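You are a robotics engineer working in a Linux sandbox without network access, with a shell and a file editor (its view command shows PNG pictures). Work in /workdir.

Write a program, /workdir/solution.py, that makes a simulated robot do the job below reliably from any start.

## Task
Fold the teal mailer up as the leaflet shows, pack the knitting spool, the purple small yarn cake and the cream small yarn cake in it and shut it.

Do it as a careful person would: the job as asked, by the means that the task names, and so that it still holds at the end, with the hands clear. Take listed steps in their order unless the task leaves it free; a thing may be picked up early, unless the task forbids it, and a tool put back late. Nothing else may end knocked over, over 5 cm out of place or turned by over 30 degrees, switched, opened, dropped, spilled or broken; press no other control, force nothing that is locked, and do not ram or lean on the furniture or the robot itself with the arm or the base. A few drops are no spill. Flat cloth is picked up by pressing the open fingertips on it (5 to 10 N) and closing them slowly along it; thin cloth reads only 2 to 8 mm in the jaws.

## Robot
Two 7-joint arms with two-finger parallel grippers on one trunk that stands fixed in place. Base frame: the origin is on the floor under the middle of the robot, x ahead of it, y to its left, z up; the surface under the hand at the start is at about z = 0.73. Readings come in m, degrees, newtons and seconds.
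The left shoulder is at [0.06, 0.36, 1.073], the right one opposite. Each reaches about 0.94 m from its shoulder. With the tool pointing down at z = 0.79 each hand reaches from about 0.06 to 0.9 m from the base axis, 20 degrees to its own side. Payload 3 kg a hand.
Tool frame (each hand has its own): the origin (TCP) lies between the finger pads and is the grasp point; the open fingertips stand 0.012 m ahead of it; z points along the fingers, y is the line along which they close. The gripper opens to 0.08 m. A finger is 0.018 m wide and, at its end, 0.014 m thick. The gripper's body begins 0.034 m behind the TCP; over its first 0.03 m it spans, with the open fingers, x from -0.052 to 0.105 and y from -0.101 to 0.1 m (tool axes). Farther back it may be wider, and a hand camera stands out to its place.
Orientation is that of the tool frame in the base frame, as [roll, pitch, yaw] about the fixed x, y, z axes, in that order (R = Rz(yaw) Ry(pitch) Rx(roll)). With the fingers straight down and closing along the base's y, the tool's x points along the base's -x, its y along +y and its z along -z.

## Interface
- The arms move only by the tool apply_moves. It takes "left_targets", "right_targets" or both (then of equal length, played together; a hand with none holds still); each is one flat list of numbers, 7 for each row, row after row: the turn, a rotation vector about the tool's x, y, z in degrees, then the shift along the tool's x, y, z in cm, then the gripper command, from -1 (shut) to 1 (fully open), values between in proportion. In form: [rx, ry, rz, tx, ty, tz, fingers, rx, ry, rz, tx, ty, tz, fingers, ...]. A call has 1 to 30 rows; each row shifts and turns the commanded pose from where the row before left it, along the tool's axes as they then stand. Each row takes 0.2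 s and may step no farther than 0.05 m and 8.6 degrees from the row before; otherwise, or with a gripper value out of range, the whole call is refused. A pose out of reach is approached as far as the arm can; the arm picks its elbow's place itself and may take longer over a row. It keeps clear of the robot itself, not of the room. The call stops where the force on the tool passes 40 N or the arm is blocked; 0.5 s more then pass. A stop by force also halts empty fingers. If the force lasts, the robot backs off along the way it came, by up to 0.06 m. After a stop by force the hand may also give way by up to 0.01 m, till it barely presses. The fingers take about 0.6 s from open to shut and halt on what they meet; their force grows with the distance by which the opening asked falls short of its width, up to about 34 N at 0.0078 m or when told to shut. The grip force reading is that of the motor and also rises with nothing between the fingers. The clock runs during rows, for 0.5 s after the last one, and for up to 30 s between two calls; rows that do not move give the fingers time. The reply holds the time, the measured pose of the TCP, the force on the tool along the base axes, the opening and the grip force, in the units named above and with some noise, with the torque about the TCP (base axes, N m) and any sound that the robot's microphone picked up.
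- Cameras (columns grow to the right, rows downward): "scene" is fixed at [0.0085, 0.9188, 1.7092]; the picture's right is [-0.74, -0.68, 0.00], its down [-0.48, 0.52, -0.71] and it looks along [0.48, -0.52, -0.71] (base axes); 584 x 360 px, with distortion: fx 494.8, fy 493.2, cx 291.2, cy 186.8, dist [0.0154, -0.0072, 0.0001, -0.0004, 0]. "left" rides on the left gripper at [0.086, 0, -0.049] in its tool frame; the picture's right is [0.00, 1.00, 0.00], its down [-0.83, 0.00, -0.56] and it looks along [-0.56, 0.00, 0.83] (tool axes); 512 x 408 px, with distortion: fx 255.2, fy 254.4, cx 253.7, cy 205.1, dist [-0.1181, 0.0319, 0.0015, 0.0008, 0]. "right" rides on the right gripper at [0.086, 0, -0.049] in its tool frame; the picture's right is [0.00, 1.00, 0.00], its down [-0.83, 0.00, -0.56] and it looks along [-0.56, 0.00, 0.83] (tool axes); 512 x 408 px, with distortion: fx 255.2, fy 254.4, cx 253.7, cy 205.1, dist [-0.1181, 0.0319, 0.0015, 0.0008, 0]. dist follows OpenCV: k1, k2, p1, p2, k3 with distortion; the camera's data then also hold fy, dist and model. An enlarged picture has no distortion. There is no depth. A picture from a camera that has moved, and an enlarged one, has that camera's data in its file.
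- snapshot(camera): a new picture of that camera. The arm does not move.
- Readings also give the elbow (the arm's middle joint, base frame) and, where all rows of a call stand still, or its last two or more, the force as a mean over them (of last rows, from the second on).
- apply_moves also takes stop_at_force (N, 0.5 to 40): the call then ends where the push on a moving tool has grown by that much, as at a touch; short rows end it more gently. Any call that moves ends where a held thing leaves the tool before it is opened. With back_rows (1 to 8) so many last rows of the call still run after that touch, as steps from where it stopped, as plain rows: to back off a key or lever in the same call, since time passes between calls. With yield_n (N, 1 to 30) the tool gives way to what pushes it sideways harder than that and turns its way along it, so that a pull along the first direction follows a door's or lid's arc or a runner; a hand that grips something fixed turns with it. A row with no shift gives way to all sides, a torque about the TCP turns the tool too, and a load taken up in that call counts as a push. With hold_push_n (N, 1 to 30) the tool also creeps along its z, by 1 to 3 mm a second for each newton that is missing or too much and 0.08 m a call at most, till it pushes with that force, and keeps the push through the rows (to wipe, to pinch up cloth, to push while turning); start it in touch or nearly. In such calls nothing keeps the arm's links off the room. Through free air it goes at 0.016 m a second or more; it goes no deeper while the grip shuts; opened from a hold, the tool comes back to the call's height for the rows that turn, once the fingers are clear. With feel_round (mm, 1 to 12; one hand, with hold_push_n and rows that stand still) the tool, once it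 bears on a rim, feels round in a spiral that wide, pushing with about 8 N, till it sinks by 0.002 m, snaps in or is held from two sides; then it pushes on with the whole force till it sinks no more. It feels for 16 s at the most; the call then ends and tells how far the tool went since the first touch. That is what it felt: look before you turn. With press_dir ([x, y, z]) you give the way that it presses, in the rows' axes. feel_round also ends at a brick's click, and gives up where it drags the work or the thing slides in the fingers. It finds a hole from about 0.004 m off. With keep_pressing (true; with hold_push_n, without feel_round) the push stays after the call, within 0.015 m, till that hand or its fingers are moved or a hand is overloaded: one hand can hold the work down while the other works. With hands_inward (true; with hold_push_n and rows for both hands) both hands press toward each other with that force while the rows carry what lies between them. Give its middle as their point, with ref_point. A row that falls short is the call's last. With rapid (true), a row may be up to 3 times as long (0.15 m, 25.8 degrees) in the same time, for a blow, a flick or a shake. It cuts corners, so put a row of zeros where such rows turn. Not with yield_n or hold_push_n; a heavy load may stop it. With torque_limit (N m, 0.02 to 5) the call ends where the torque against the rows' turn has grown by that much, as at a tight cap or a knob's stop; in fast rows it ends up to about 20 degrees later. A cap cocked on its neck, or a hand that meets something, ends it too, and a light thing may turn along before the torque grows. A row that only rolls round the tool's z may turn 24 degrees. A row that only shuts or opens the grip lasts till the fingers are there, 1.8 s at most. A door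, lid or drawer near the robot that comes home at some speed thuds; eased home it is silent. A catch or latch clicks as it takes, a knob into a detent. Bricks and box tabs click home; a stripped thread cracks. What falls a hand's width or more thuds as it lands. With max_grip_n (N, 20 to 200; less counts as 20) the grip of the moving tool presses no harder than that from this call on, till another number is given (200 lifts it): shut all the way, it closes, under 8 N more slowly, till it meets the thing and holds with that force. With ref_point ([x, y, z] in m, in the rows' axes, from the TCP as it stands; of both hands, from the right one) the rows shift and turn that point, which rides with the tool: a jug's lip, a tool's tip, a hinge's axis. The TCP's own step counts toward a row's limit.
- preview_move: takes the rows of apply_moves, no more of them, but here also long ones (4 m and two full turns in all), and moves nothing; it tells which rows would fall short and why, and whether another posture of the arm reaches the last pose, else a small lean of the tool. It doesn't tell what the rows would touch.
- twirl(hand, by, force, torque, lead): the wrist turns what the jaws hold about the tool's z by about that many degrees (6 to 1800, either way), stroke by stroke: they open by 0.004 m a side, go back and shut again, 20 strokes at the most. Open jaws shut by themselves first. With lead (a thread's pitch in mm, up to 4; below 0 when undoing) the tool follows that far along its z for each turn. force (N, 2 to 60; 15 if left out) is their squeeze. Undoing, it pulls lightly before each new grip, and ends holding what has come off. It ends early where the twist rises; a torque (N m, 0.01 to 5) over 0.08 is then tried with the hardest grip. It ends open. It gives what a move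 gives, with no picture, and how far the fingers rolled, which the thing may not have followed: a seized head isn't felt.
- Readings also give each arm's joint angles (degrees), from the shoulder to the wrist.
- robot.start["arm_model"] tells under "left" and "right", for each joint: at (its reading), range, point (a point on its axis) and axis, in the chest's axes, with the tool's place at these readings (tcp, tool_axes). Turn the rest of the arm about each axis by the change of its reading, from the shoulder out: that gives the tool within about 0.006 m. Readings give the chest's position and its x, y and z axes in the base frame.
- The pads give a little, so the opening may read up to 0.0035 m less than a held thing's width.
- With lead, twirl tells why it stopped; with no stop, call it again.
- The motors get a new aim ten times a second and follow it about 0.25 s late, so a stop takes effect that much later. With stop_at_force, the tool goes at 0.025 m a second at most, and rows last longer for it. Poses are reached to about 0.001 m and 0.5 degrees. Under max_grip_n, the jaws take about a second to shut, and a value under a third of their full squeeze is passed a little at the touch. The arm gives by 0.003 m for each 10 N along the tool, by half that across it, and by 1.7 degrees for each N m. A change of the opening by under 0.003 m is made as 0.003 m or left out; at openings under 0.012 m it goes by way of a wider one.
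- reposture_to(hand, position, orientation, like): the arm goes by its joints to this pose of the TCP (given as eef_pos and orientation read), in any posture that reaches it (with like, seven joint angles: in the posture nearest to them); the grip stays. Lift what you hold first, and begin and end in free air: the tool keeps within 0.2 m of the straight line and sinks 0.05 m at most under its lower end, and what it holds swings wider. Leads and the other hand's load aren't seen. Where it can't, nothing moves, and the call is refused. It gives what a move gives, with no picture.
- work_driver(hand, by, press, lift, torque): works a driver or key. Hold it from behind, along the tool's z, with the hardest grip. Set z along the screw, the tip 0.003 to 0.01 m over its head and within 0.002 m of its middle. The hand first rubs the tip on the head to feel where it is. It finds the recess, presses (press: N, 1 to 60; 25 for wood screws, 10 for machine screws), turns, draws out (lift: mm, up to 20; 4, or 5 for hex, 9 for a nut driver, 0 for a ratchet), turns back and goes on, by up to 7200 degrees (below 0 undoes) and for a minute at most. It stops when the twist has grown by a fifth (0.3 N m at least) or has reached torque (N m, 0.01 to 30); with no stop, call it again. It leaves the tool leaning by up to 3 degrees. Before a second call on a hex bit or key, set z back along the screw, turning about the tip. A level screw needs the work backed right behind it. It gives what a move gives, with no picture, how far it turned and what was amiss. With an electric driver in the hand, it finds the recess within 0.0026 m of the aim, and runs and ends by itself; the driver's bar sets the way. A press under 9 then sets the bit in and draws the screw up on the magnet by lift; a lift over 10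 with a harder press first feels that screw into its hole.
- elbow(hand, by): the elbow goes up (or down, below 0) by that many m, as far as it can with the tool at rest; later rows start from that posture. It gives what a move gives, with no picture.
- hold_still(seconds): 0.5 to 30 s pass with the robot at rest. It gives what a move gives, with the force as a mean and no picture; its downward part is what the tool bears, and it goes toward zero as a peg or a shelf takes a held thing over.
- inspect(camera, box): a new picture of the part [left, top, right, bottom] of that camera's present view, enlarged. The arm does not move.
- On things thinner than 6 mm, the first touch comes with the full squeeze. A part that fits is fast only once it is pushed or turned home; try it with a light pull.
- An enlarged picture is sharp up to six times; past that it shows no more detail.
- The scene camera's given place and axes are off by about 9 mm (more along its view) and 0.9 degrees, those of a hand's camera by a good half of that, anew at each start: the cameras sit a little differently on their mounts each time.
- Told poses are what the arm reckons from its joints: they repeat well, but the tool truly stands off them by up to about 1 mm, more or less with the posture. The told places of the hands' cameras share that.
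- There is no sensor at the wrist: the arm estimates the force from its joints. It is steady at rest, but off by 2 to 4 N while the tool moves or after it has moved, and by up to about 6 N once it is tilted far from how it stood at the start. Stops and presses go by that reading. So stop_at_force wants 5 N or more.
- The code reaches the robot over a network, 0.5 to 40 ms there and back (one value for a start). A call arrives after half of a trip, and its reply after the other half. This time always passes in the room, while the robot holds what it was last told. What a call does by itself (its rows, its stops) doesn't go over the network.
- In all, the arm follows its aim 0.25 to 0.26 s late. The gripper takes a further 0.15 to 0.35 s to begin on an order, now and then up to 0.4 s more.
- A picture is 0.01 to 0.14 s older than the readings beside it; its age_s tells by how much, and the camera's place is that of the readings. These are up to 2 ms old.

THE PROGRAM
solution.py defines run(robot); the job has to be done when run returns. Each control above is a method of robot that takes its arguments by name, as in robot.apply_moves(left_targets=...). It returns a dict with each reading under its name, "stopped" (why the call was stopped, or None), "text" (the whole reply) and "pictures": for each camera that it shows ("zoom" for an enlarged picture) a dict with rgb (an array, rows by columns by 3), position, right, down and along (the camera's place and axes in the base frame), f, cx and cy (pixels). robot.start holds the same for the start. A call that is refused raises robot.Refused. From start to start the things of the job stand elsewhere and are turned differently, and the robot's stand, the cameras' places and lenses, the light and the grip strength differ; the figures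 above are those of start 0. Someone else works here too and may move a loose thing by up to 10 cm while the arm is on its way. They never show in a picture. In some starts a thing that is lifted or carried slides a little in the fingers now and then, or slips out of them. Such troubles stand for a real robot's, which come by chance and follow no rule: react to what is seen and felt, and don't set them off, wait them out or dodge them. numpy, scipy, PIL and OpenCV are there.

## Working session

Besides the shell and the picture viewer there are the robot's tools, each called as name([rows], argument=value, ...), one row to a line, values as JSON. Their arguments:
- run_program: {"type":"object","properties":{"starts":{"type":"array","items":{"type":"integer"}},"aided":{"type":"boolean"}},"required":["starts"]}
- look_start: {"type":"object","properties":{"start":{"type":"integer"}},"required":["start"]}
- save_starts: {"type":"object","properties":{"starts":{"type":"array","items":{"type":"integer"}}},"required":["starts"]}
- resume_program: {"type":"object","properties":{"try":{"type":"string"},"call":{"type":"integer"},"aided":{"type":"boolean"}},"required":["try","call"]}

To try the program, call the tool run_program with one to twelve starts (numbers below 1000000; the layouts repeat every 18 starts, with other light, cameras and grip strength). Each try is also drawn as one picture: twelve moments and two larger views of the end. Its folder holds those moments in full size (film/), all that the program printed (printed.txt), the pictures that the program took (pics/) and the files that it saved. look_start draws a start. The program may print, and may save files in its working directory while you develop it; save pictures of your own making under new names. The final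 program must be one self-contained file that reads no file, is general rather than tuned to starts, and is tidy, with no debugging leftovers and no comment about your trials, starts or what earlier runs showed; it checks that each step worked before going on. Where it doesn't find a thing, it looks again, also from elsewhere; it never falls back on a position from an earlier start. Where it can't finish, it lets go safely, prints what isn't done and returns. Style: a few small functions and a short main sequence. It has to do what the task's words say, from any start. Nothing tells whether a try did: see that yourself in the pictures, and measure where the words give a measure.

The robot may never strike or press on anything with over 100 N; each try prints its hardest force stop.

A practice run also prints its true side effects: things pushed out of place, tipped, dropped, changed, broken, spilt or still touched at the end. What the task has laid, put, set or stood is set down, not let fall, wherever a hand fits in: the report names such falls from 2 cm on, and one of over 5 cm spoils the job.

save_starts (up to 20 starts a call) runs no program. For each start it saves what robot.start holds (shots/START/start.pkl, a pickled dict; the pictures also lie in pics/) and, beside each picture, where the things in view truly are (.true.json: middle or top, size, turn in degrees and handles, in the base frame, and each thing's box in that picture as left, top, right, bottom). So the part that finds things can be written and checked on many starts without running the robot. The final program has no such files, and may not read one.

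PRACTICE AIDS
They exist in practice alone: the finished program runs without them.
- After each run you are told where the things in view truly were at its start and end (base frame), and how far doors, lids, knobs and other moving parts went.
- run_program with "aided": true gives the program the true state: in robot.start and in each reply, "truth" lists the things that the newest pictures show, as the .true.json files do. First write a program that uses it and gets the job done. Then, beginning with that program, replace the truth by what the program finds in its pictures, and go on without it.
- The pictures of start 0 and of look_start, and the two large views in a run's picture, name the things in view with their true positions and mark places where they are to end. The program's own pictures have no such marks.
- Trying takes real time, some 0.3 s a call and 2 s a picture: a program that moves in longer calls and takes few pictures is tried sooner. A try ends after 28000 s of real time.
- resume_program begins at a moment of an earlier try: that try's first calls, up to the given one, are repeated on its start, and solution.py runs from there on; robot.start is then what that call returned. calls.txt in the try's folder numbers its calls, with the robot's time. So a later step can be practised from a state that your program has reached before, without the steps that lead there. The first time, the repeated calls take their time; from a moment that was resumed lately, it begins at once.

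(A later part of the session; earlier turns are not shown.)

```bash
cd /workdir && ls && wc -l dev/src/*.py && cat dev/src/a_core.py
```

```text
__pycache__
dev
pics
runs
shots
solution.py
start0
v
  212 dev/src/a_core.py
  210 dev/src/b_see.py
  563 dev/src/c_ops.py
  985 total
"""Fold the teal mailer, pack the spool and the two yarn cakes in it, and shut it.

Lengths are in mm and angles in degrees. The hand cameras follow the mailer by fitting a hinged model
of its panels to its teal silhouette; every step is checked that way and repeated where it fell short.
Card springs back, so each crease is bent well past the angle that it is to keep.
"""
import re
from contextlib import suppress

import cv2
import numpy as np
from scipy.optimize import least_squares
from scipy.spatial.transform import Rotation as Rot

HANDS = ('left', 'right')
TABLE = 730.0   # height of the table top
TIP = 12.4      # the fingertips, ahead of the TCP
FINGER = 14.0   # thickness of a fingertip
SKIN = 1.3      # half the thickness of the card
PLACE = ('x', 'y', 'yaw')


class Trouble(Exception):
    pass


# ---------------------------------------------------------------- the arms

def rot(axis, degrees):
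    return Rot.from_euler(axis, degrees, degrees=True).as_matrix()


def cs(degrees):
    return np.array([np.cos(np.radians(degrees)), np.sin(np.radians(degrees))])


def bearing(vector):
    return np.degrees(np.arctan2(vector[1], vector[0]))


def attitude(camera, lean=0.0, toward=0.0):
    """Fingers down, the camera on the side `camera`, the wrist leaning toward the side `toward`."""
    swing = Rot.from_rotvec(np.append(cs(toward + 90), 0) * lean, degrees=True).as_matrix()
    return swing @ rot('z', camera) @ np.diag([1.0, -1.0, -1.0])


def split(hand, R):
    """An attitude as lean vector and heading, the heading within the wrist's range."""
    axis = np.cross([0, 0, -1], R[:, 2])
    swing = axis / max(np.linalg.norm(axis), 1e-12) * bearing((-R[2, 2], np.linalg.norm(axis)))
    heading = bearing(Rot.from_rotvec(-swing, degrees=True).apply(R[:, 0]))
    low = -60 if hand == 'left' else 60
    return np.append(swing[:2], (heading - low) % 360 + low)


def rows_between(a, b, n):
    """The n rows of apply_moves that lead from a to b, each given as position, split attitude and opening."""
    way = np.linspace(a, b, n + 1)
    R = Rot.from_rotvec(way[:, 3:6] * [1, 1, 0], degrees=True) * Rot.from_matrix([attitude(h) for h in way[:, 5]])
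    return np.column_stack([(R[:-1].inv() * R[1:]).as_rotvec(degrees=True),
                            R[:-1].inv().apply(np.diff(way[:, :3], axis=0)) / 10,
                            np.clip(way[1:, 6] / 40 - 1, -1, 1)])


class Rig:
    """Both arms. A way point is (TCP position, attitude, opening)."""

    def __init__(self, robot):
        self.robot, self.reply = robot, robot.start
        self.aim = {h: (*self.pose(h), 80) for h in HANDS}
        self.mounts = {h: np.zeros(6) for h in HANDS}
        self.holder, self.clicks = None, 0

    def pose(self, hand):
        return 1000 * np.array(self.reply[hand + '_eef_pos']), rot('xyz', self.reply[hand + '_orientation'])

    def width(self, hand):
        return 1000 * self.reply[hand + '_gripper_width']

    def load(self, hand):
        return self.reply[hand + '_ft_force'][2]

    def view(self, hand):
        return View(self.robot.snapshot(camera=hand)['pictures'][hand], self.mounts[hand])

    def call(self, control, **arguments):
        try:
            self.reply = getattr(self.robot, control)(**arguments)
        except self.robot.Refused as why:
            raise Trouble(why)
        self.clicks += sum(line.count('click') for line in re.findall('^heard.*', self.reply['text'], re.M))

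    def wait(self, seconds):
        self.call('hold_still', seconds=seconds)

    def go(self, **ways):
        """Move through free air and end on the exact poses: rows are relative, so their errors add up."""
        self.move(**ways)
        for hand in ways:
            p, R, _ = self.aim[hand]
            self.call('reposture_to', hand=hand, position=(p / 1000).tolist(), like=list(self.reply[hand + '_joint angles']),
                      orientation=Rot.from_matrix(R).as_euler('xyz', degrees=True).tolist())

    def plan(self, ways, step, turn):
        """For each hand the way points cut into rows, and for each row the leg that it is on."""
        points = {h: [np.r_[p, split(h, R), w] for p, R, w in [self.aim[h]] + way] for h, way in ways.items()}
        rows, legs = {h: [] for h in ways}, []
        for leg, ends in enumerate(zip(*(zip(p, p[1:]) for p in points.values()))):
            fine = np.vstack([rows_between(a, b, 8) for a, b in ends])
            turns, shifts = np.linalg.norm(fine[:, :6].reshape(-1, 2, 3), axis=2).max(0) * [8, 80]
            n = max(1, int(np.ceil(max(turns / turn, shifts / step) - 1e-6)))
            legs += [leg] * n
            for h, (a, b) in zip(ways, ends):
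                rows[h].extend(rows_between(a, b, n))
        return rows, legs

    def move(self, step=45.0, turn=8.0, loose=0, **ways):
        """Go through the way points; `loose` times the move goes on after card has slid off a finger."""
        options = {k: ways.pop(k) for k in list(ways) if k not in HANDS}
        ways = {h: w if isinstance(w, list) else [w] for h, w in ways.items()}
        ways = {h: w + w[-1:] * (max(map(len, ways.values())) - len(w)) for h, w in ways.items()}
        rows, legs = self.plan(ways, step, turn)
        for k in range(0, len(legs), 30):
            targets = {h + '_targets': np.ravel(r[k:k + 30]).tolist() for h, r in rows.items()}
            self.call('apply_moves', **targets, **options)
            why = self.reply['stopped'] or ''.join(re.findall('.*out of reach.*', self.reply['text']))
            if why:
                row = re.search(r'row (\d+)', why)
                row = min(k + int(row[1]) - 1 if row else k, len(legs) - 1)
                for h in HANDS:
                    if h in ways or h in why:
                        self.aim[h] = (*self.pose(h), 40 * (rows[h][row][6] + 1) if h in ways else self.aim[h][2])
                if loose and 'left the tool' in why:
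                    return self.move(step, turn, loose - 1, **{h: w[legs[row]:] for h, w in ways.items()}, **options)
                raise Trouble(why)
        self.aim.update({h: w[-1] for h, w in ways.items()})

    def lift(self, hand, height, **options):
        p, R, w = self.aim[hand]
        self.move(**{hand: (p + [0, 0, height], R, w)}, **options)

    def jaws(self, hand, width, rows=4):
        self.move(loose=3, **{hand: [(*self.aim[hand][:2], width)] * rows})

    def press(self, hand, newtons, unloaded):
        """Go down or up till the hand bears on what is under it with that force."""
        for _ in range(4):
            missing = newtons - (self.load(hand) - unloaded)
            if abs(missing) < 2.5:
                break
            self.lift(hand, -np.clip(missing / 3.5, -4, 4), step=3, loose=3)


# ---------------------------------------------------------------- the mailer

def blank():
    """The mailer's panels: the panel that each hangs on, a point of its crease, the way it points, its outline."""
    def both(half):
        return half + [(-u, v) for u, v in half[::-1]]
    panels = {'base': (None, (0, 0), 0, both([(93.4, -56.5), (93.4, 56.5)])),
              'front': ('base', (0, -56.5), -90, both([(4, -100.5), (12, -111), (90.5, -111), (90.5, -56.5)])),
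              'back': ('base', (0, 56.5), 90, both([(90.5, 56.5), (90.5, 111.5)])),
              'lid': ('back', (0, 111.5), 90, both([(82, 111.5), (82, 221.2)])),
              'tuck': ('lid', (0, 221.2), 90, both([(76.8, 221.2), (76.8, 252), (71.5, 264), (58, 270)]))}
    ear = [(90, 59.5), (139, 59.5), (142, 62.5), (142, 93.5), (117, 107.3), (90, 109)]
    wing = [(81.9, 113), (99, 121.5), (114, 137.5), (127.6, 160), (127.6, 199), (81.9, 215)]
    for s in (1, -1):
        for name, parent, crease, outline in (
                ('front ear', 'front', 90, [(u, -v) for u, v in ear]),
                ('back ear', 'back', 90, ear),
                ('outer', 'base', 93.4, [(93.4, -58), (148.3, -58), (148.3, 58), (93.4, 58)]),
                ('ridge', ('outer', s), 148.3, [(148.3, -53), (155, -53), (155, 53), (148.3, 53)]),
                ('inner', ('ridge', s), 155, [(155, -53), (208, -50.2), (208, 50.2), (155, 53)]),
                ('wing', 'lid', 81.9, wing)):
            panels[name, s] = (parent, (s * crease, 0), 90 - 90 * s, [(s * u, v) for u, v in outline])
    return panels


PANELS = blank()


class Mailer(dict):
    """The mailer's x, y and yaw and each panel's fold angle.

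    In its own frame u points to its right (side s = 1; left is s = -1), v toward the lid and z up."""

    def changed(self, figures):
        return Mailer({**self, **dict(figures)})

    def world(self, point):
        return rot('z', self['yaw']) @ point + [self['x'], self['y'], TABLE]

    def local(self, point):
        return (point - self.world([0, 0, 0])) @ rot('z', self['yaw'])

    def at(self, point, R, width, tool=(0, 0, TIP)):
        """The way point that puts the tool's point `tool` at `point`."""
        R = rot('z', self['yaw']) @ R
        return self.world(point) - R @ tool, R, width

    def frames(self):
        """Each panel's place in the base frame, as a matrix on its points (u, v, w, 1)."""
        frames = {}
        for name, (parent, crease, out, _) in PANELS.items():
            T = np.eye(4)
            if parent:
                T[:3, :3] = cv2.Rodrigues(np.append(cs(out - 90), 0) * np.radians(self[name]))[0]
                T[:3, 3] = (np.eye(3) - T[:3, :3]) @ [*crease, 0]
            else:
                T[:3] = np.column_stack([rot('z', self['yaw']), [self['x'], self['y'], TABLE + SKIN]])
            frames[name] = frames[parent] @ T if parent else T
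        return frames
```

```bash
cd /workdir && cat dev/src/c_ops.py
```

```text
# ---------------------------------------------------------------- looking

def viewpoint(target, heading, lean, distance):
    """The way point from which a hand's camera, on the side `heading`, looks at that x and y of the table."""
    R = attitude(heading, lean, heading + 180)
    return np.append(target[:2], TABLE) - R @ (distance * np.array([-0.56, 0, 0.83]) + [86, 0, -49]), R, 80


def station(box, hand, swing=0, distance=380):
    """A hand's place for looking at the mailer, high up on its own side."""
    heading = 100 + swing if hand == 'left' else 260 - swing
    return viewpoint(box.world([0, 35, 0]), heading, (350 - distance) / 10, distance)


def survey(rig):
    """Find the flat blank and the table's edge, and learn from the blank how the cameras sit on the hands."""
    for target in ((560, 180), (600, 60), (600, 300)):
        rig.mounts = {h: np.zeros(6) for h in HANDS}
        rig.move(left=viewpoint(target, 180, 15, 420), right=viewpoint((600, -250), 180, 15, 380))
        first = rig.view('left')
        box = locate([first], Mailer.fromkeys([*PANELS, *PLACE], 0.0))
        x, y = np.clip(box.world([0, 50, 0])[:2], (500, 100), (620, 220))
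        views = {h: [] for h in HANDS}
        for swing, lean, back, apart in ((0, 12, 0, 135), (160, 12, 60, 135), (80, -3, 0, 0)):
            rig.move(left=viewpoint((x - back, y + apart), 180 - swing, lean, 370),
                     right=viewpoint((x - back, y - apart), 180 + swing, lean, 370))
            for hand in HANDS:
                views[hand].append(rig.view(hand))
        box, match, mounts = refine(views['left'] + views['right'], box, PLACE, views.values())
        if match > 0.85:
            rig.mounts = dict(zip(HANDS, mounts))
            first.remount(rig.mounts['left'])
            return box, table_edge(first)
    raise Trouble('the flat mailer is not found')


def look(rig, box, *angles):
    """Bring the mailer's place and these angles up to date."""
    for swing, least in ((0, 0.7), (25, 0.7), (0, 0.6)):
        rig.go(**{h: station(box, h, swing) for h in HANDS})
        views = [rig.view(h) for h in HANDS]
        seen, match = fit(views, box, angles)
        if match >= least:
            box.update(seen)
            return views
    raise Trouble('the mailer is not seen in the shape that it should have')


# ---------------------------------------------------------------- holding and sliding

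def side_hand(s):
    return 'right' if s > 0 else 'left'


def hold_down(rig, box, hand, spot, R, tool=(0, 0, TIP), newtons=20.0, width=80):
    """Press the fingertips on a panel that lies flat; a leaning hand goes a little ahead, or it would drag the panel."""
    rig.move(**{hand: [box.at([*spot, z], R, width, tool) for z in (110, 16)]})
    rig.move(step=4, **{hand: box.at([*spot, 8], R, width, tool)})
    unloaded, rig.holder = rig.load(hand), hand
    rig.move(step=3, **{hand: box.at([*spot, -1], R, width, tool)})
    rig.press(hand, newtons, unloaded)
    p, R, _ = rig.aim[hand]
    rig.move(step=2, **{hand: (p + R[:, 2] * [5, 5, 0], R, width)})


def let_go(rig, height=90):
    """Take the hand that holds the mailer off it."""
    hand, rig.holder = rig.holder, None
    if hand:
        rig.lift(hand, 3.5, step=2, loose=2)
        if rig.aim[hand][2] < 40:
            rig.jaws(hand, 40)
        rig.lift(hand, 10, step=5, loose=2)
        rig.lift(hand, height)


def hold_front(rig, box, s):
    """Pinch the standing front wall near its end on side s, and press it onto the table."""
    hand, out = side_hand(s), 90 - 90 * s
    R = attitude(out, 30, out)
    rig.move(**{hand: [box.at(p, R, 50) for p in ([s * 66, -90, 130], [s * 56, -60, 75], [s * 56, -56.5, 35])]})
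    rig.holder = hand
    rig.jaws(hand, 0)
    rig.lift(hand, -4, step=2)
    if not 1.5 < rig.width(hand) < 4.5:
        raise Trouble('the front wall is not between the fingers')


def slide(rig, box, goal, step):
    """Move the holding hand so that the mailer goes along to the goal's x, y and yaw."""
    p, R, w = rig.aim[rig.holder]
    spot, R = box.local(p), rot('z', -box['yaw']) @ R
    places = np.linspace([box[k] for k in PLACE], goal, int(abs(goal[2] - box['yaw']) / 5) + 2)
    rig.move(step=step, **{rig.holder: [box.changed(zip(PLACE, q)).at(spot, R, w, (0, 0, 0)) for q in places]})
    box.update(zip(PLACE, goal))


def bring(rig, box, place):
    """Slide the mailer to that x, y and yaw: while flat under the fingertips, later by its front wall."""
    for _ in range(6):
        if np.all(np.abs(np.subtract([box[k] for k in PLACE], place)) < (10, 12, 4)):
            return
        if box['front'] < 45:
            rig.move(right=station(box, 'right', 0, 450))
            hold_down(rig, box, 'left', (-50, 15), attitude(180), newtons=10)
            slide(rig, box, place, 12)
        else:
            rig.move(left=station(box.changed({'y': max(box['y'], place[1])}), 'left', 0, 450))
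            hold_front(rig, box, 1)
            rig.lift('right', 3.5, step=2)
            slide(rig, box, place, 20)
            rig.lift('right', -3.5, step=2)
        let_go(rig)
        look(rig, box, 'front')
    raise Trouble('the mailer does not slide into place')


# ---------------------------------------------------------------- front and back wall

class Flap:
    """A panel that lies flat and turns up about a crease, worked by the outer face of one finger."""

    def __init__(self, box, hand, hinge, out, length, camera, width):
        self.box, self.hand, self.length, self.width = box, hand, length, width
        self.hinge, self.out, self.R = np.array([*hinge, SKIN]), np.append(cs(out), 0), attitude(camera)
        self.tool = (0, -np.sign(self.R[:, 1] @ self.out) * (width / 2 + FINGER), TIP)

    def at(self, ahead, up):
        return self.box.at(self.hinge + ahead * self.out + [0, 0, up], self.R, self.width, self.tool)

    def arc(self, angle, squeeze=0.0, below=0.0):
        """The finger against the panel's edge, its tip `below` that, pushed in by `squeeze`."""
        c, s = cs(angle)
        if angle > 90:
            return self.at((self.length - below) * c + SKIN * s - squeeze, (self.length - below) * s - SKIN * c)
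        return self.at((self.length - squeeze) * c + SKIN * s, (self.length - squeeze) * s - SKIN * c - below)


def prise(rig, flap, angle, squeeze, curl=0.0):
    """Lift a flat panel by the friction of a finger on its edge, so that it stays a little open."""
    hand, length = flap.hand, flap.length
    rig.move(**{hand: [flap.at(length + 8, 110), flap.at(length + 8, 6)]})
    rig.move(step=3, **{hand: flap.at(length + 3, -2.3)})
    rig.move(step=1.5, **{hand: flap.at(length - squeeze, -2.3)})
    steps = np.linspace(0, angle, int(np.radians(angle) * length / 5) + 2)[1:]
    rig.move(step=8, **{hand: [flap.arc(a, squeeze + curl * a / angle) for a in steps]})
    rig.move(step=8, **{hand: [flap.arc(angle - 8, -2), flap.arc(angle - 15, -10), flap.arc(angle / 3, -20)]})


def front_wall(rig, box):
    hold_down(rig, box, 'left', (-30, 35), attitude(-90, 40, 90), (-8, 0, TIP))
    flap, start = Flap(box, 'right', (38, -56.5), -90, 54.5, 0, 80), box['front']
    if start < 22:
        prise(rig, flap, 70, 5.5)
        start = 28
    else:
        rig.move(right=[flap.at(80, 110), flap.at(80, 30)])
    rig.move(right=flap.arc(start, -14, 9))
    rig.move(step=40, right=[flap.arc(a, 1.5, 9) for a in np.linspace(start, 150, 19)])
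    rig.wait(6)
    rig.move(step=40, right=[flap.arc(a, -3, 9) for a in range(142, 60, -10)] + [flap.at(45, 45), flap.at(80, 150)])


def prise_lid(rig, box):
    """The lid is too long to raise the back wall from flat, so its own crease is opened first."""
    flap = Flap(box, 'left', (-10, 111.5), 90, 158.5, 180, 0)
    rig.move(left=flap.at(166, 150))
    hold_down(rig, box, 'right', (15, 82), attitude(60, 32, -120), (-8, 0, TIP), width=45)
    prise(rig, flap, 44, 5.5, 2.5)


def hold_right_side(rig, box):
    hold_down(rig, box, 'right', (180, 0), attitude(0, 15, 0), (3, 0, TIP), newtons=25)


def raise_lid(rig, box):
    """Lift the tuck's edge on one pad, grip it, and swing lid and back wall up, so that a finger fits behind them."""
    def way(angle, reach, width):
        lean = np.interp(angle, [55, 125], [10, -30])
        return box.at([0, *([56.5, SKIN] + reach * cs(angle))], attitude(180, lean, 90), width, (0, width / 2, TIP - 16))
    hold_right_side(rig, box)
    edge = 55 * cs(box['back']) + 158.5 * cs(box['back'] + box['lid'])
    start, reach = bearing(edge), np.linalg.norm(edge)
    rig.move(left=[way(start + 25, reach + 45, 80), way(start + 2, reach + 14, 80)])
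    rig.move(step=4, left=way(start, reach - 7, 80))
    rig.move(step=12, loose=2, left=[way(a, reach - 7, np.interp(a, [55, 75], [80, 0])) for a in np.linspace(start, 75, 16)])
    rig.jaws('left', 0)
    if not 1.5 < rig.width('left') < 4.5:
        raise Trouble('the tuck is not between the fingers')
    rig.move(step=20, left=[way(a, 208, 0) for a in range(80, 121, 5)])
    rig.wait(2)
    rig.move(step=25, left=[way(a, 208, 0) for a in range(115, 64, -5)])
    rig.move(step=15, loose=2, left=[way(65, 208, 0), way(60, 210, 60), way(55, 214, 80), way(58, 275, 80)])


def back_wall(rig, box):
    """Bend the back wall over the base, and meanwhile the lid backward, which keeps it out of the way.

    The left fingertip bears on the lid's root and a little downward, so that the mailer does not slide."""
    def behind(v, z, lean):
        return box.at([15, v, z], attitude(90, lean, 90), 0, (-8, 0, TIP))

    def under(angle, reach=128):
        return box.at([20, *([13, 35] + reach * cs(angle))], attitude(-90, 40, -90), 0, (-7, 0, TIP))
    hold_right_side(rig, box)
    rig.move(left=[behind(*k) for k in ((265, 230, -5), (265, 95, -5), (235, 62, 8), (190, 52, 22), (140, 50, 30))])
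    arc = [behind(*([56.5, SKIN] + reach * cs(angle)), 30) for angle, reach in np.linspace((52, 65), (146, 60), 13)]
    rig.move(step=12, left=arc)
    if rig.load('left') < 4:
        raise Trouble('the back wall is not under the fingers')
    let_go(rig, 80)
    rig.move(right=[box.at([170, -130, 110], attitude(-45, 10, -90), 0), under(168, 200), under(172)])
    rig.move(step=25, right=[under(a) for a in range(164, 99, -8)])
    rig.wait(2)
    rig.move(step=12, left=arc[:3:-1] + [behind(110, 58, 30), behind(190, 60, 20)])
    rig.move(right=box.at([150, -150, 200], attitude(-90), 80), left=behind(230, 240, -5))


# ---------------------------------------------------------------- ears and side walls

def ears(rig, box, s):
    """Bend both ears of side s into the box, the back one with a finger's outer face."""
    def back(a, gap=0.0, z=30.0, r=38.0):
        heading, (u, v) = 90 - s * (90 + min(a, 90)), [90, 56.5] + r * cs(-a) + (SKIN + gap) * cs(90 - a)
        return box.at([s * u, v, z], attitude(heading, 30, heading), 80, (-7 * np.clip(a / 10 - 9, 0, 1), s * 54, TIP))

    def front(a, gap=0.0, z=28.0, r=38.0):
        u, v = [90, -56.5] + r * cs(a) + (SKIN + gap + np.abs(cs(a)) @ [8.6, 7]) * cs(a - 90)
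        return box.at([s * u, v, z], attitude(-90), 80, (0, s * 47, TIP))
    hand = side_hand(s)
    hold_front(rig, box, -s)
    for name, way, entry in (('back ear', back, [back(0, 15, 150, 90), back(0, 15, 32, 70), back(0, 15)]),
                             ('front ear', front, [front(0, 20, 80), front(0, 20)])):
        if box[name, s] < 65:
            rig.move(**{hand: entry})
            rig.move(step=15, **{hand: [way(a) for a in np.linspace(0, 150, 15)]})
            rig.wait(2)
            rig.move(step=15, **{hand: [way(a) for a in range(140, 89, -10)] + [way(90, 25), way(90, 25, 75)]})


def raise_side(rig, box, s):
    """The holder tips side s off the table, so that a finger gets under its edge and swings it up."""
    hand, holder = side_hand(s), rig.holder
    flap, held = Flap(box, hand, (s * 93.4, 0), 90 - 90 * s, 114.3, -90, 40), rig.aim[holder]
    tip, pivot = rot('z', box['yaw']) @ rot('y', -4 * s) @ rot('z', -box['yaw']), box.world([-s * 93.4, 0, 0])
    rig.move(**{hand: flap.at(130, 90), holder: (pivot + tip @ (held[0] - pivot) + [0, 0, 4], tip @ held[1], 0)})
    rig.move(**{hand: flap.at(124, 5)})
    rig.move(step=3, **{hand: [flap.at(118, 3), flap.at(110, 3)]})
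    rig.move(step=2, turn=1, **{hand: flap.arc(10, 5, 17), holder: held})
    rig.move(step=15, **{hand: [flap.arc(a, np.interp(a, [10, 60], [5, 8]), 15) for a in range(15, 96, 5)]})


def roll_over(rig, box, s):
    """The inboard fingertip turns the inner wall down, while the other finger backs the outer wall."""
    def way(bend, reach, lean, backing):
        slope = 91 + bend
        clear = 0.3 + FINGER * max(0, cs(slope + lean)[1])
        u, z = [92.4, 56.2] + 6.7 * cs(91 + bend / 2) + reach * cs(slope) + clear * cs(slope - 90)
        width = 40 if bend <= 90 else (94.7 + backing - u) / cs(lean)[0]
        return box.at([s * u, 0, z], attitude(-90, lean, 90 - 90 * s), width, (0, s * width / 2, TIP))
    keys = [(15, 38, 0, 0), (45, 34, 8, 0), (70, 28, 16, 0), (90, 24, 22, 8), (110, 24, 22, 2), (130, 28, 18, 0), (155, 34, 8, 0)]
    for first, last in zip(keys, keys[1:]):
        rig.move(step=8, loose=3, **{side_hand(s): [way(*k) for k in np.linspace(first, last, 5)]})


def latch(rig, box, s):
    """Squeeze the doubled wall and press its ridge with the palm, by turns, till both tabs have clicked."""
    def astride(u, z, width):
        return box.at([s * u, 0, z], attitude(-90), width)
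    hand, home = side_hand(s), rig.clicks + 2
    rig.move(step=3, turn=2, loose=3, **{hand: astride(85, 20, 20)})
    for _ in range(5):
        rig.move(step=3, loose=3, **{hand: astride(88, 18, 15)})
        rig.jaws(hand, 0, 8)
        unloaded = np.clip(rig.load(hand), -3, 3)
        rig.move(step=3, loose=3, **{hand: [astride(89.5, 16, 13)] * 4 + [astride(89.5, 10, 13)]})
        for width in (13, 0, 13):
            if rig.clicks < home:
                rig.jaws(hand, width, 6)
                rig.press(hand, 28, unloaded)
        if rig.clicks >= home:
            break
    rig.jaws(hand, 24, 3)
    rig.move(step=4, loose=3, **{hand: astride(90, 20, 24)})
    rig.move(**{hand: astride(90, 100, 24)})


def side_wall(rig, box, s):
    hold_front(rig, box, -s)
    raise_side(rig, box, s)
    roll_over(rig, box, s)
    latch(rig, box, s)
    box.update({'front': 89.5, 'back': 89, ('front ear', s): 89.5, ('back ear', s): 89.5})


# ---------------------------------------------------------------- packing

class Thing:
    """What goes into the box: how it is found and held, where it is let go, and where it is then pushed."""

    def __init__(self, name, finder, width, hold, height, lean, spot, turn, end):
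        self.name, self.finder, self.width, self.hold, self.height = name, finder, width, hold, height
        self.lean, self.spot, self.turn, self.end = lean, spot, turn, end

    def find(self, view, middle, reach, height):
        """Its x and y and the way it points, if it shows within `reach` of that x and y."""
        corner = np.subtract(middle, reach)
        found = self.finder(view.above(corner, 2 * np.array(reach), height))
        return found and (corner + found[0], found[1])


THINGS = (Thing('the knitting spool', find_spool, 34, 0, 16, 0, (38, 1), 0, 58),
          Thing('the purple yarn cake', find_purple, 54, 40, 26, 20, (-29, 23), 0, -48),
          Thing('the cream yarn cake', find_cream, 54, 40, 26, 20, (-5.5, -18), 12, -5.5))
SHOULDER = np.array([60, -360])


def seek(rig, thing, edge):
    """Find the thing on the table and look at it from close by; also gives where the other things are."""
    middle, reach = ((edge + 900) // 2, -210), ((880 - edge) // 2, 260)
    for target in ((min(edge + 210, 690), -200), (edge + 150, -340), (edge + 150, -70), (760, -220)):
        rig.move(right=viewpoint(target, 180, 12, 370))
        view = rig.view('right')
        places = {t: t.find(view, middle, reach, 25) for t in THINGS[THINGS.index(thing):]}
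        found = places.pop(thing)
        for _ in range(3 if found else 0):
            rough = found[0]
            lean = np.interp(np.linalg.norm(rough - SHOULDER), (420, 650, 910), (-5, 20, -15))
            rig.move(right=viewpoint(rough, bearing(SHOULDER - rough), lean, 225))
            found = thing.find(rig.view('right'), rough, (150, 150), 5 + thing.height)
            if not found:
                break
            if np.linalg.norm(found[0] - rough) < 20:
                return *found, [p[0] for p in places.values() if p]
    raise Trouble(f'{thing.name} is not found')


def grasp_attitude(thing, middle, pointing, others):
    """An attitude within reach that keeps fingers and camera off the other things."""
    home = bearing(SHOULDER - middle)
    if pointing is not None:
        far = np.clip((np.linalg.norm(middle - SHOULDER) - 755) / 3.5, 0, 20)
        return attitude(home + (pointing - home + 90) % 180 - 90, far, home)

    def room(heading):
        parts = [(middle + 42 * cs(heading + 90), 20), (middle - 42 * cs(heading + 90), 20), (middle + 120 * cs(heading), 35)]
        return min([28] + [np.linalg.norm(p - q) - size for p, size in parts for q in others])
    heading = max((home + turn for turn in (0, -25, 25, -50, 50, -75, 75)), key=room)
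    return attitude(heading, thing.lean, heading)


def holding(rig, thing):
    return abs(rig.width('right') - (thing.hold or thing.width)) < 4 and rig.reply['right_grasp_force'] > 1.5


def set_down(rig, thing, way):
    """Lower the thing till it stands, and open the jaws."""
    p, R, _ = way
    try:
        rig.move(step=5, stop_at_force=10, right=(p, R, thing.hold))
    except Trouble:
        if rig.pose('right')[0][2] > p[2] + 14:
            raise
    rig.jaws('right', thing.width + 6)
    rig.lift('right', 62 - thing.height, step=20)


def pack(rig, box, thing, edge):
    """Take the thing, set it down in the box where the jaws have room, and push it on to its place."""
    rig.move(left=station(box, 'left', 0, 450))
    middle, pointing, others = seek(rig, thing, edge)
    R = grasp_attitude(thing, middle, pointing, others)
    grasp = np.append(middle, TABLE + thing.height) - TIP * R[:, 2]
    rig.move(right=[(grasp + [0, 0, z], R, thing.width + 16) for z in (90, 34)])
    rig.move(step=5, stop_at_force=10, right=(grasp, R, thing.width + 16))
    rig.jaws('right', thing.hold, 6)
    rig.lift('right', 75, step=25, loose=2)
    if not holding(rig, thing):
        raise Trouble(f'{thing.name} is not between the fingers')
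    heading = thing.turn - 90
    upright = attitude(heading, bearing((-R[2, 2], -R[2, 0])), heading)

    def way(u, z, width, v=thing.spot[1]):
        return box.at([u, v, z], upright, width)
    carried = [rig.aim['right']] + [way(u, 100, thing.hold, -15) for u in (220, thing.spot[0])] + [way(thing.spot[0], thing.height + 62, thing.hold)]
    rig.move(step=35, right=carried)
    try:
        set_down(rig, thing, way(thing.spot[0], thing.height - 1, 0))
    except Trouble:
        if holding(rig, thing):
            rig.move(step=35, right=carried[::-1])
            set_down(rig, thing, (grasp, R, 0))
        raise
    push = thing.end - thing.spot[0]
    if push:
        u, back = thing.spot[0] - np.sign(push) * (thing.width / 2 + FINGER), -8 * np.sign(push)
        rig.move(step=15, right=[way(u + back, 62, 0)] * 3 + [way(u + back, thing.height - 1, 0)])
        rig.move(step=5, right=[way(u + share * push, thing.height - 1, 0) for share in (1, 0.7)])
    rig.lift('right', 80)
    rig.move(right=way(120, 170, 80, -25))


def packed(box, thing, views):
    """Whether the thing shows at its place in the box."""
    goal = box.world([thing.end, thing.spot[1], 0])[:2]
    found = (thing.find(view, goal, (80, 80), 5 + thing.height) for view in views)
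    return any(f and np.linalg.norm(f[0] - goal) < 18 for f in found)


# ---------------------------------------------------------------- the lid

class LidFlap:
    """A wing (s = 1 or -1) or the tuck (s = 0) of the standing lid, and the hand that folds it."""

    def __init__(self, box, s):
        c, n = cs(box['back'] + box['lid'])
        along, self.normal, self.box, self.hand = np.array([0, c, n]), np.array([0, -n, c]), box, side_hand(s)
        if s:
            self.out, self.length, self.lead, self.angle = np.array([s, 0, 0]), 45.0, -7, box['wing', s]
            self.crease = [s * 81.9, 57, 56.3] + 72 * along
            c, n = cs(25)
            x, z = n * self.out - c * along, -c * self.out - n * along
        else:
            self.out, self.length, self.lead, self.angle = along, 48.8, 0, box['tuck']
            self.crease = [0, 57, 56.3] + 109.7 * along
            x, z = np.array([-1, 0, 0]), -along
        self.R = np.column_stack([x, np.cross(z, x), z])

    def point(self, out, ahead):
        return self.crease + out * self.out + ahead * self.normal

    def pinch(self, angle, reach, width, push=0.0):
        """The jaws on the flap's two faces, `reach` from its crease."""
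        spin = Rot.from_rotvec(np.cross(self.out, self.normal) * angle, degrees=True).as_matrix()
        return self.box.at(self.point(*(reach * cs(angle) - [push, 0])), spin @ self.R, width)

    def edge(self, angle, push):
        """The end of the front finger on the flap's edge, and past a right angle its corner on the flap."""
        width, front = self.length - 4, np.sign(self.R[:, 1] @ self.normal)
        out, ahead = self.length * cs(angle) - [0, 9] if angle < 90 else (self.length - 9) * cs(angle)
        return self.box.at(self.point(out + SKIN * cs(angle)[1] - push, ahead), self.R, width, (self.lead, front * width / 2, TIP))

    def squeeze(self, depth, width):
        """The jaws over both the lid and the folded flap."""
        return self.box.at(self.point(-depth, width / 2 - SKIN), self.R, width, (self.lead, 0, TIP))


def crease(rig, flaps, push, depth, width):
    """Bend the flaps a little in the jaws, push them round by their edges and squeeze them against the lid."""
    def go(flaps, way, **options):
        if flaps:
            rig.move(loose=4, **{f.hand: way(f) for f in flaps}, **options)
    go(flaps, lambda f: f.pinch(0, 110, 40))
    flat = [f for f in flaps if f.angle < 12]
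    go(flat, lambda f: f.pinch(0, 20, 40), step=20)
    go(flat, lambda f: [f.pinch(0, 20, 0)] * 5)
    go(flat, lambda f: [f.pinch(a, 20, 0, push) for a in range(0, 43, 7)])
    go(flat, lambda f: [f.pinch(a, 20, 0) for a in (35, 28, 22)] + [f.pinch(22, 20, 40)] * 4 + [f.pinch(21, 65, 40)])
    go(flaps, lambda f: f.edge(max(f.angle, 21), -12))
    go(flaps, lambda f: [f.edge(max(f.angle, 21), 0)] + [f.edge(max(f.angle, a), 1 + push) for a in range(21, 118, 6)], step=6)
    go(flaps, lambda f: [f.squeeze(*k) for k in np.linspace((20, f.length - 7), (depth, width), 6)] + [f.squeeze(depth, width)] * 3)
    return go


def wings(rig, box):
    flaps = [LidFlap(box, s) for s in (1, -1) if box['wing', s] < 72]
    go = crease(rig, flaps, 0, 30, 18)
    rig.wait(3)
    go(flaps, lambda f: [f.squeeze(30, f.length)] * 3 + [f.squeeze(d, f.length + 10) for d in (15, -15, -70)], step=15)


def shut(rig, box):
    """Swing the lid down in the grip that creases the tuck, then steer the tuck in behind the front wall."""
    def on_lid(slope, reach, tilt, width, press=0.0):
        """The rear fingertip on the lid, which stands at `slope` from shut; the tool at `tilt` to the lid."""
        v, z = [57, 56.3] + reach * cs(180 - slope) + (SKIN - press) * cs(90 - slope)
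        return box.at([0, v, z], attitude(180, 90 - slope - tilt, -90), width, (0, max(width, 5.2) / 2, TIP))

    def steering(slope, reach, tuck):
        """The upright tool astride the lid's corner, its front finger holding the tuck at that angle."""
        c, n = cs(slope)
        return on_lid(slope, reach, 90 - slope, (109.7 - reach) * (c + n * np.tan(np.radians(slope + 90 - tuck))) + SKIN * (1 + n))
    rig.move(right=station(box, 'right', 0, 450))
    slope = 180 - box['back'] - box['lid']
    crease(rig, [LidFlap(box, 0)], 2.5, 38, 16)
    rig.jaws('left', 0, 6)
    rig.move(step=15, turn=6, left=[on_lid(a, 72, 0, 0) for a in np.linspace(slope, 36, 13)])
    opening = [(72, 0, 14)] * 3 + [(72, 15, 22), (70, 30, 34), (66, 45, 44), (62, 54, 52)]
    rig.move(step=6, turn=5, loose=4, left=[on_lid(36, *k) for k in opening])
    rig.move(step=4, loose=4, left=[steering(*k) for k in ((33, 60, 112), (28, 58, 113), (23, 58, 111), (19, 58, 104), (15, 58, 95))])
    rig.move(step=2, loose=4, left=[on_lid(a, 58, 90 - a, 62) for a in (10, 5, 0)])
    rig.move(step=1, loose=4, left=on_lid(0, 58, 90, 62, press=4))
    rig.wait(3)
    rig.move(step=2, loose=4, left=[on_lid(a, 58, 90 - a, 70) for a in (0, 6)])
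    rig.move(step=4, loose=4, left=[on_lid(a, 58, 90 - a, 80) for a in (12, 20, 30, 40)])
    rig.lift('left', 70)


# ---------------------------------------------------------------- the job

def back_off(rig):
    """Open both hands and draw them back from whatever they touch, the holding hand last."""
    for hand in sorted(HANDS, key=lambda h: h == rig.holder):
        p, R, width = rig.aim[hand]
        with suppress(Trouble):
            if hand == rig.holder:
                let_go(rig)
            elif p[2] < TABLE + 230:
                rig.jaws(hand, min(max(width, rig.width(hand)) + 20, 80))
                rig.move(step=15, loose=3, **{hand: (p - 60 * R[:, 2], R, rig.aim[hand][2])})


def attempt(rig, box, place, action, expected, check=None):
    """Act and look, till the angles in `expected`, given as name: (value, tolerance), are seen."""
    why = 'it did not stay as it should'
    for _ in range(4):
        try:
            if place:
                bring(rig, box, place)
            action()
            box.update({name: value for name, (value, _) in expected.items()})
            let_go(rig)
        except Trouble as trouble:
            why = trouble
            back_off(rig)
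        views = look(rig, box, *expected)
        if all(abs(box[name] - value) < most for name, (value, most) in expected.items()) and (not check or check(views)):
            return
    raise Trouble(why)


def steps(rig, box, edge):
    """The job's steps: a name, the place where both hands reach the work, the action, and what is to be seen then."""
    def both(part, *angle):
        return {(part, s): angle for s in (1, -1)}
    place = (min(edge + 110, 595), 178, -50)
    yield 'the front wall', place, lambda: front_wall(rig, box), {'front': (83, 14), **both('front ear', -6, 25)}
    yield "the lid's crease", place, lambda: prise_lid(rig, box), {'lid': (14, 8)}
    yield 'raising the lid', place, lambda: raise_lid(rig, box), {'back': (40, 16), 'lid': (28, 16)}
    yield 'the back wall', place, lambda: back_wall(rig, box), {'back': (82, 12), 'lid': (-13, 11), 'front': (80, 20), **both('back ear', -6, 25)}
    place = (min(edge + 150, 610), 260, -90)
    for s in (-1, 1):
        yield f'the {side_hand(s)} ears', place, lambda: ears(rig, box, s), {(ear, s): (84, 19) for ear in ('front ear', 'back ear')}
    for s in (1, -1):
        yield f'the {side_hand(s)} wall', place, lambda: side_wall(rig, box, s), {(part, s): (89.6, 12) for part in ('outer', 'ridge', 'inner')}
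    for thing, place in zip(THINGS, ((place[0], 140, -90), None, None)):
        yield f'packing {thing.name}', place, lambda: pack(rig, box, thing, edge), {'lid': (box['lid'], 15)}, lambda views: packed(box, thing, views)
    yield "the lid's wings", None, lambda: wings(rig, box), {'lid': (box['lid'], 15), **both('wing', 88, 16)}
    yield 'shutting the lid', None, lambda: shut(rig, box), {'lid': (91, 5), 'tuck': (96, 25)}


def run(robot):
    rig, name = Rig(robot), 'finding the mailer'
    try:
        box, edge = survey(rig)
        for name, *step in steps(rig, box, edge):
            attempt(rig, box, *step)
        print('The mailer is folded, packed and shut.')
    except Trouble as why:
        print(f'Not done, from this step on: {name} ({why}).')
        back_off(rig)
```

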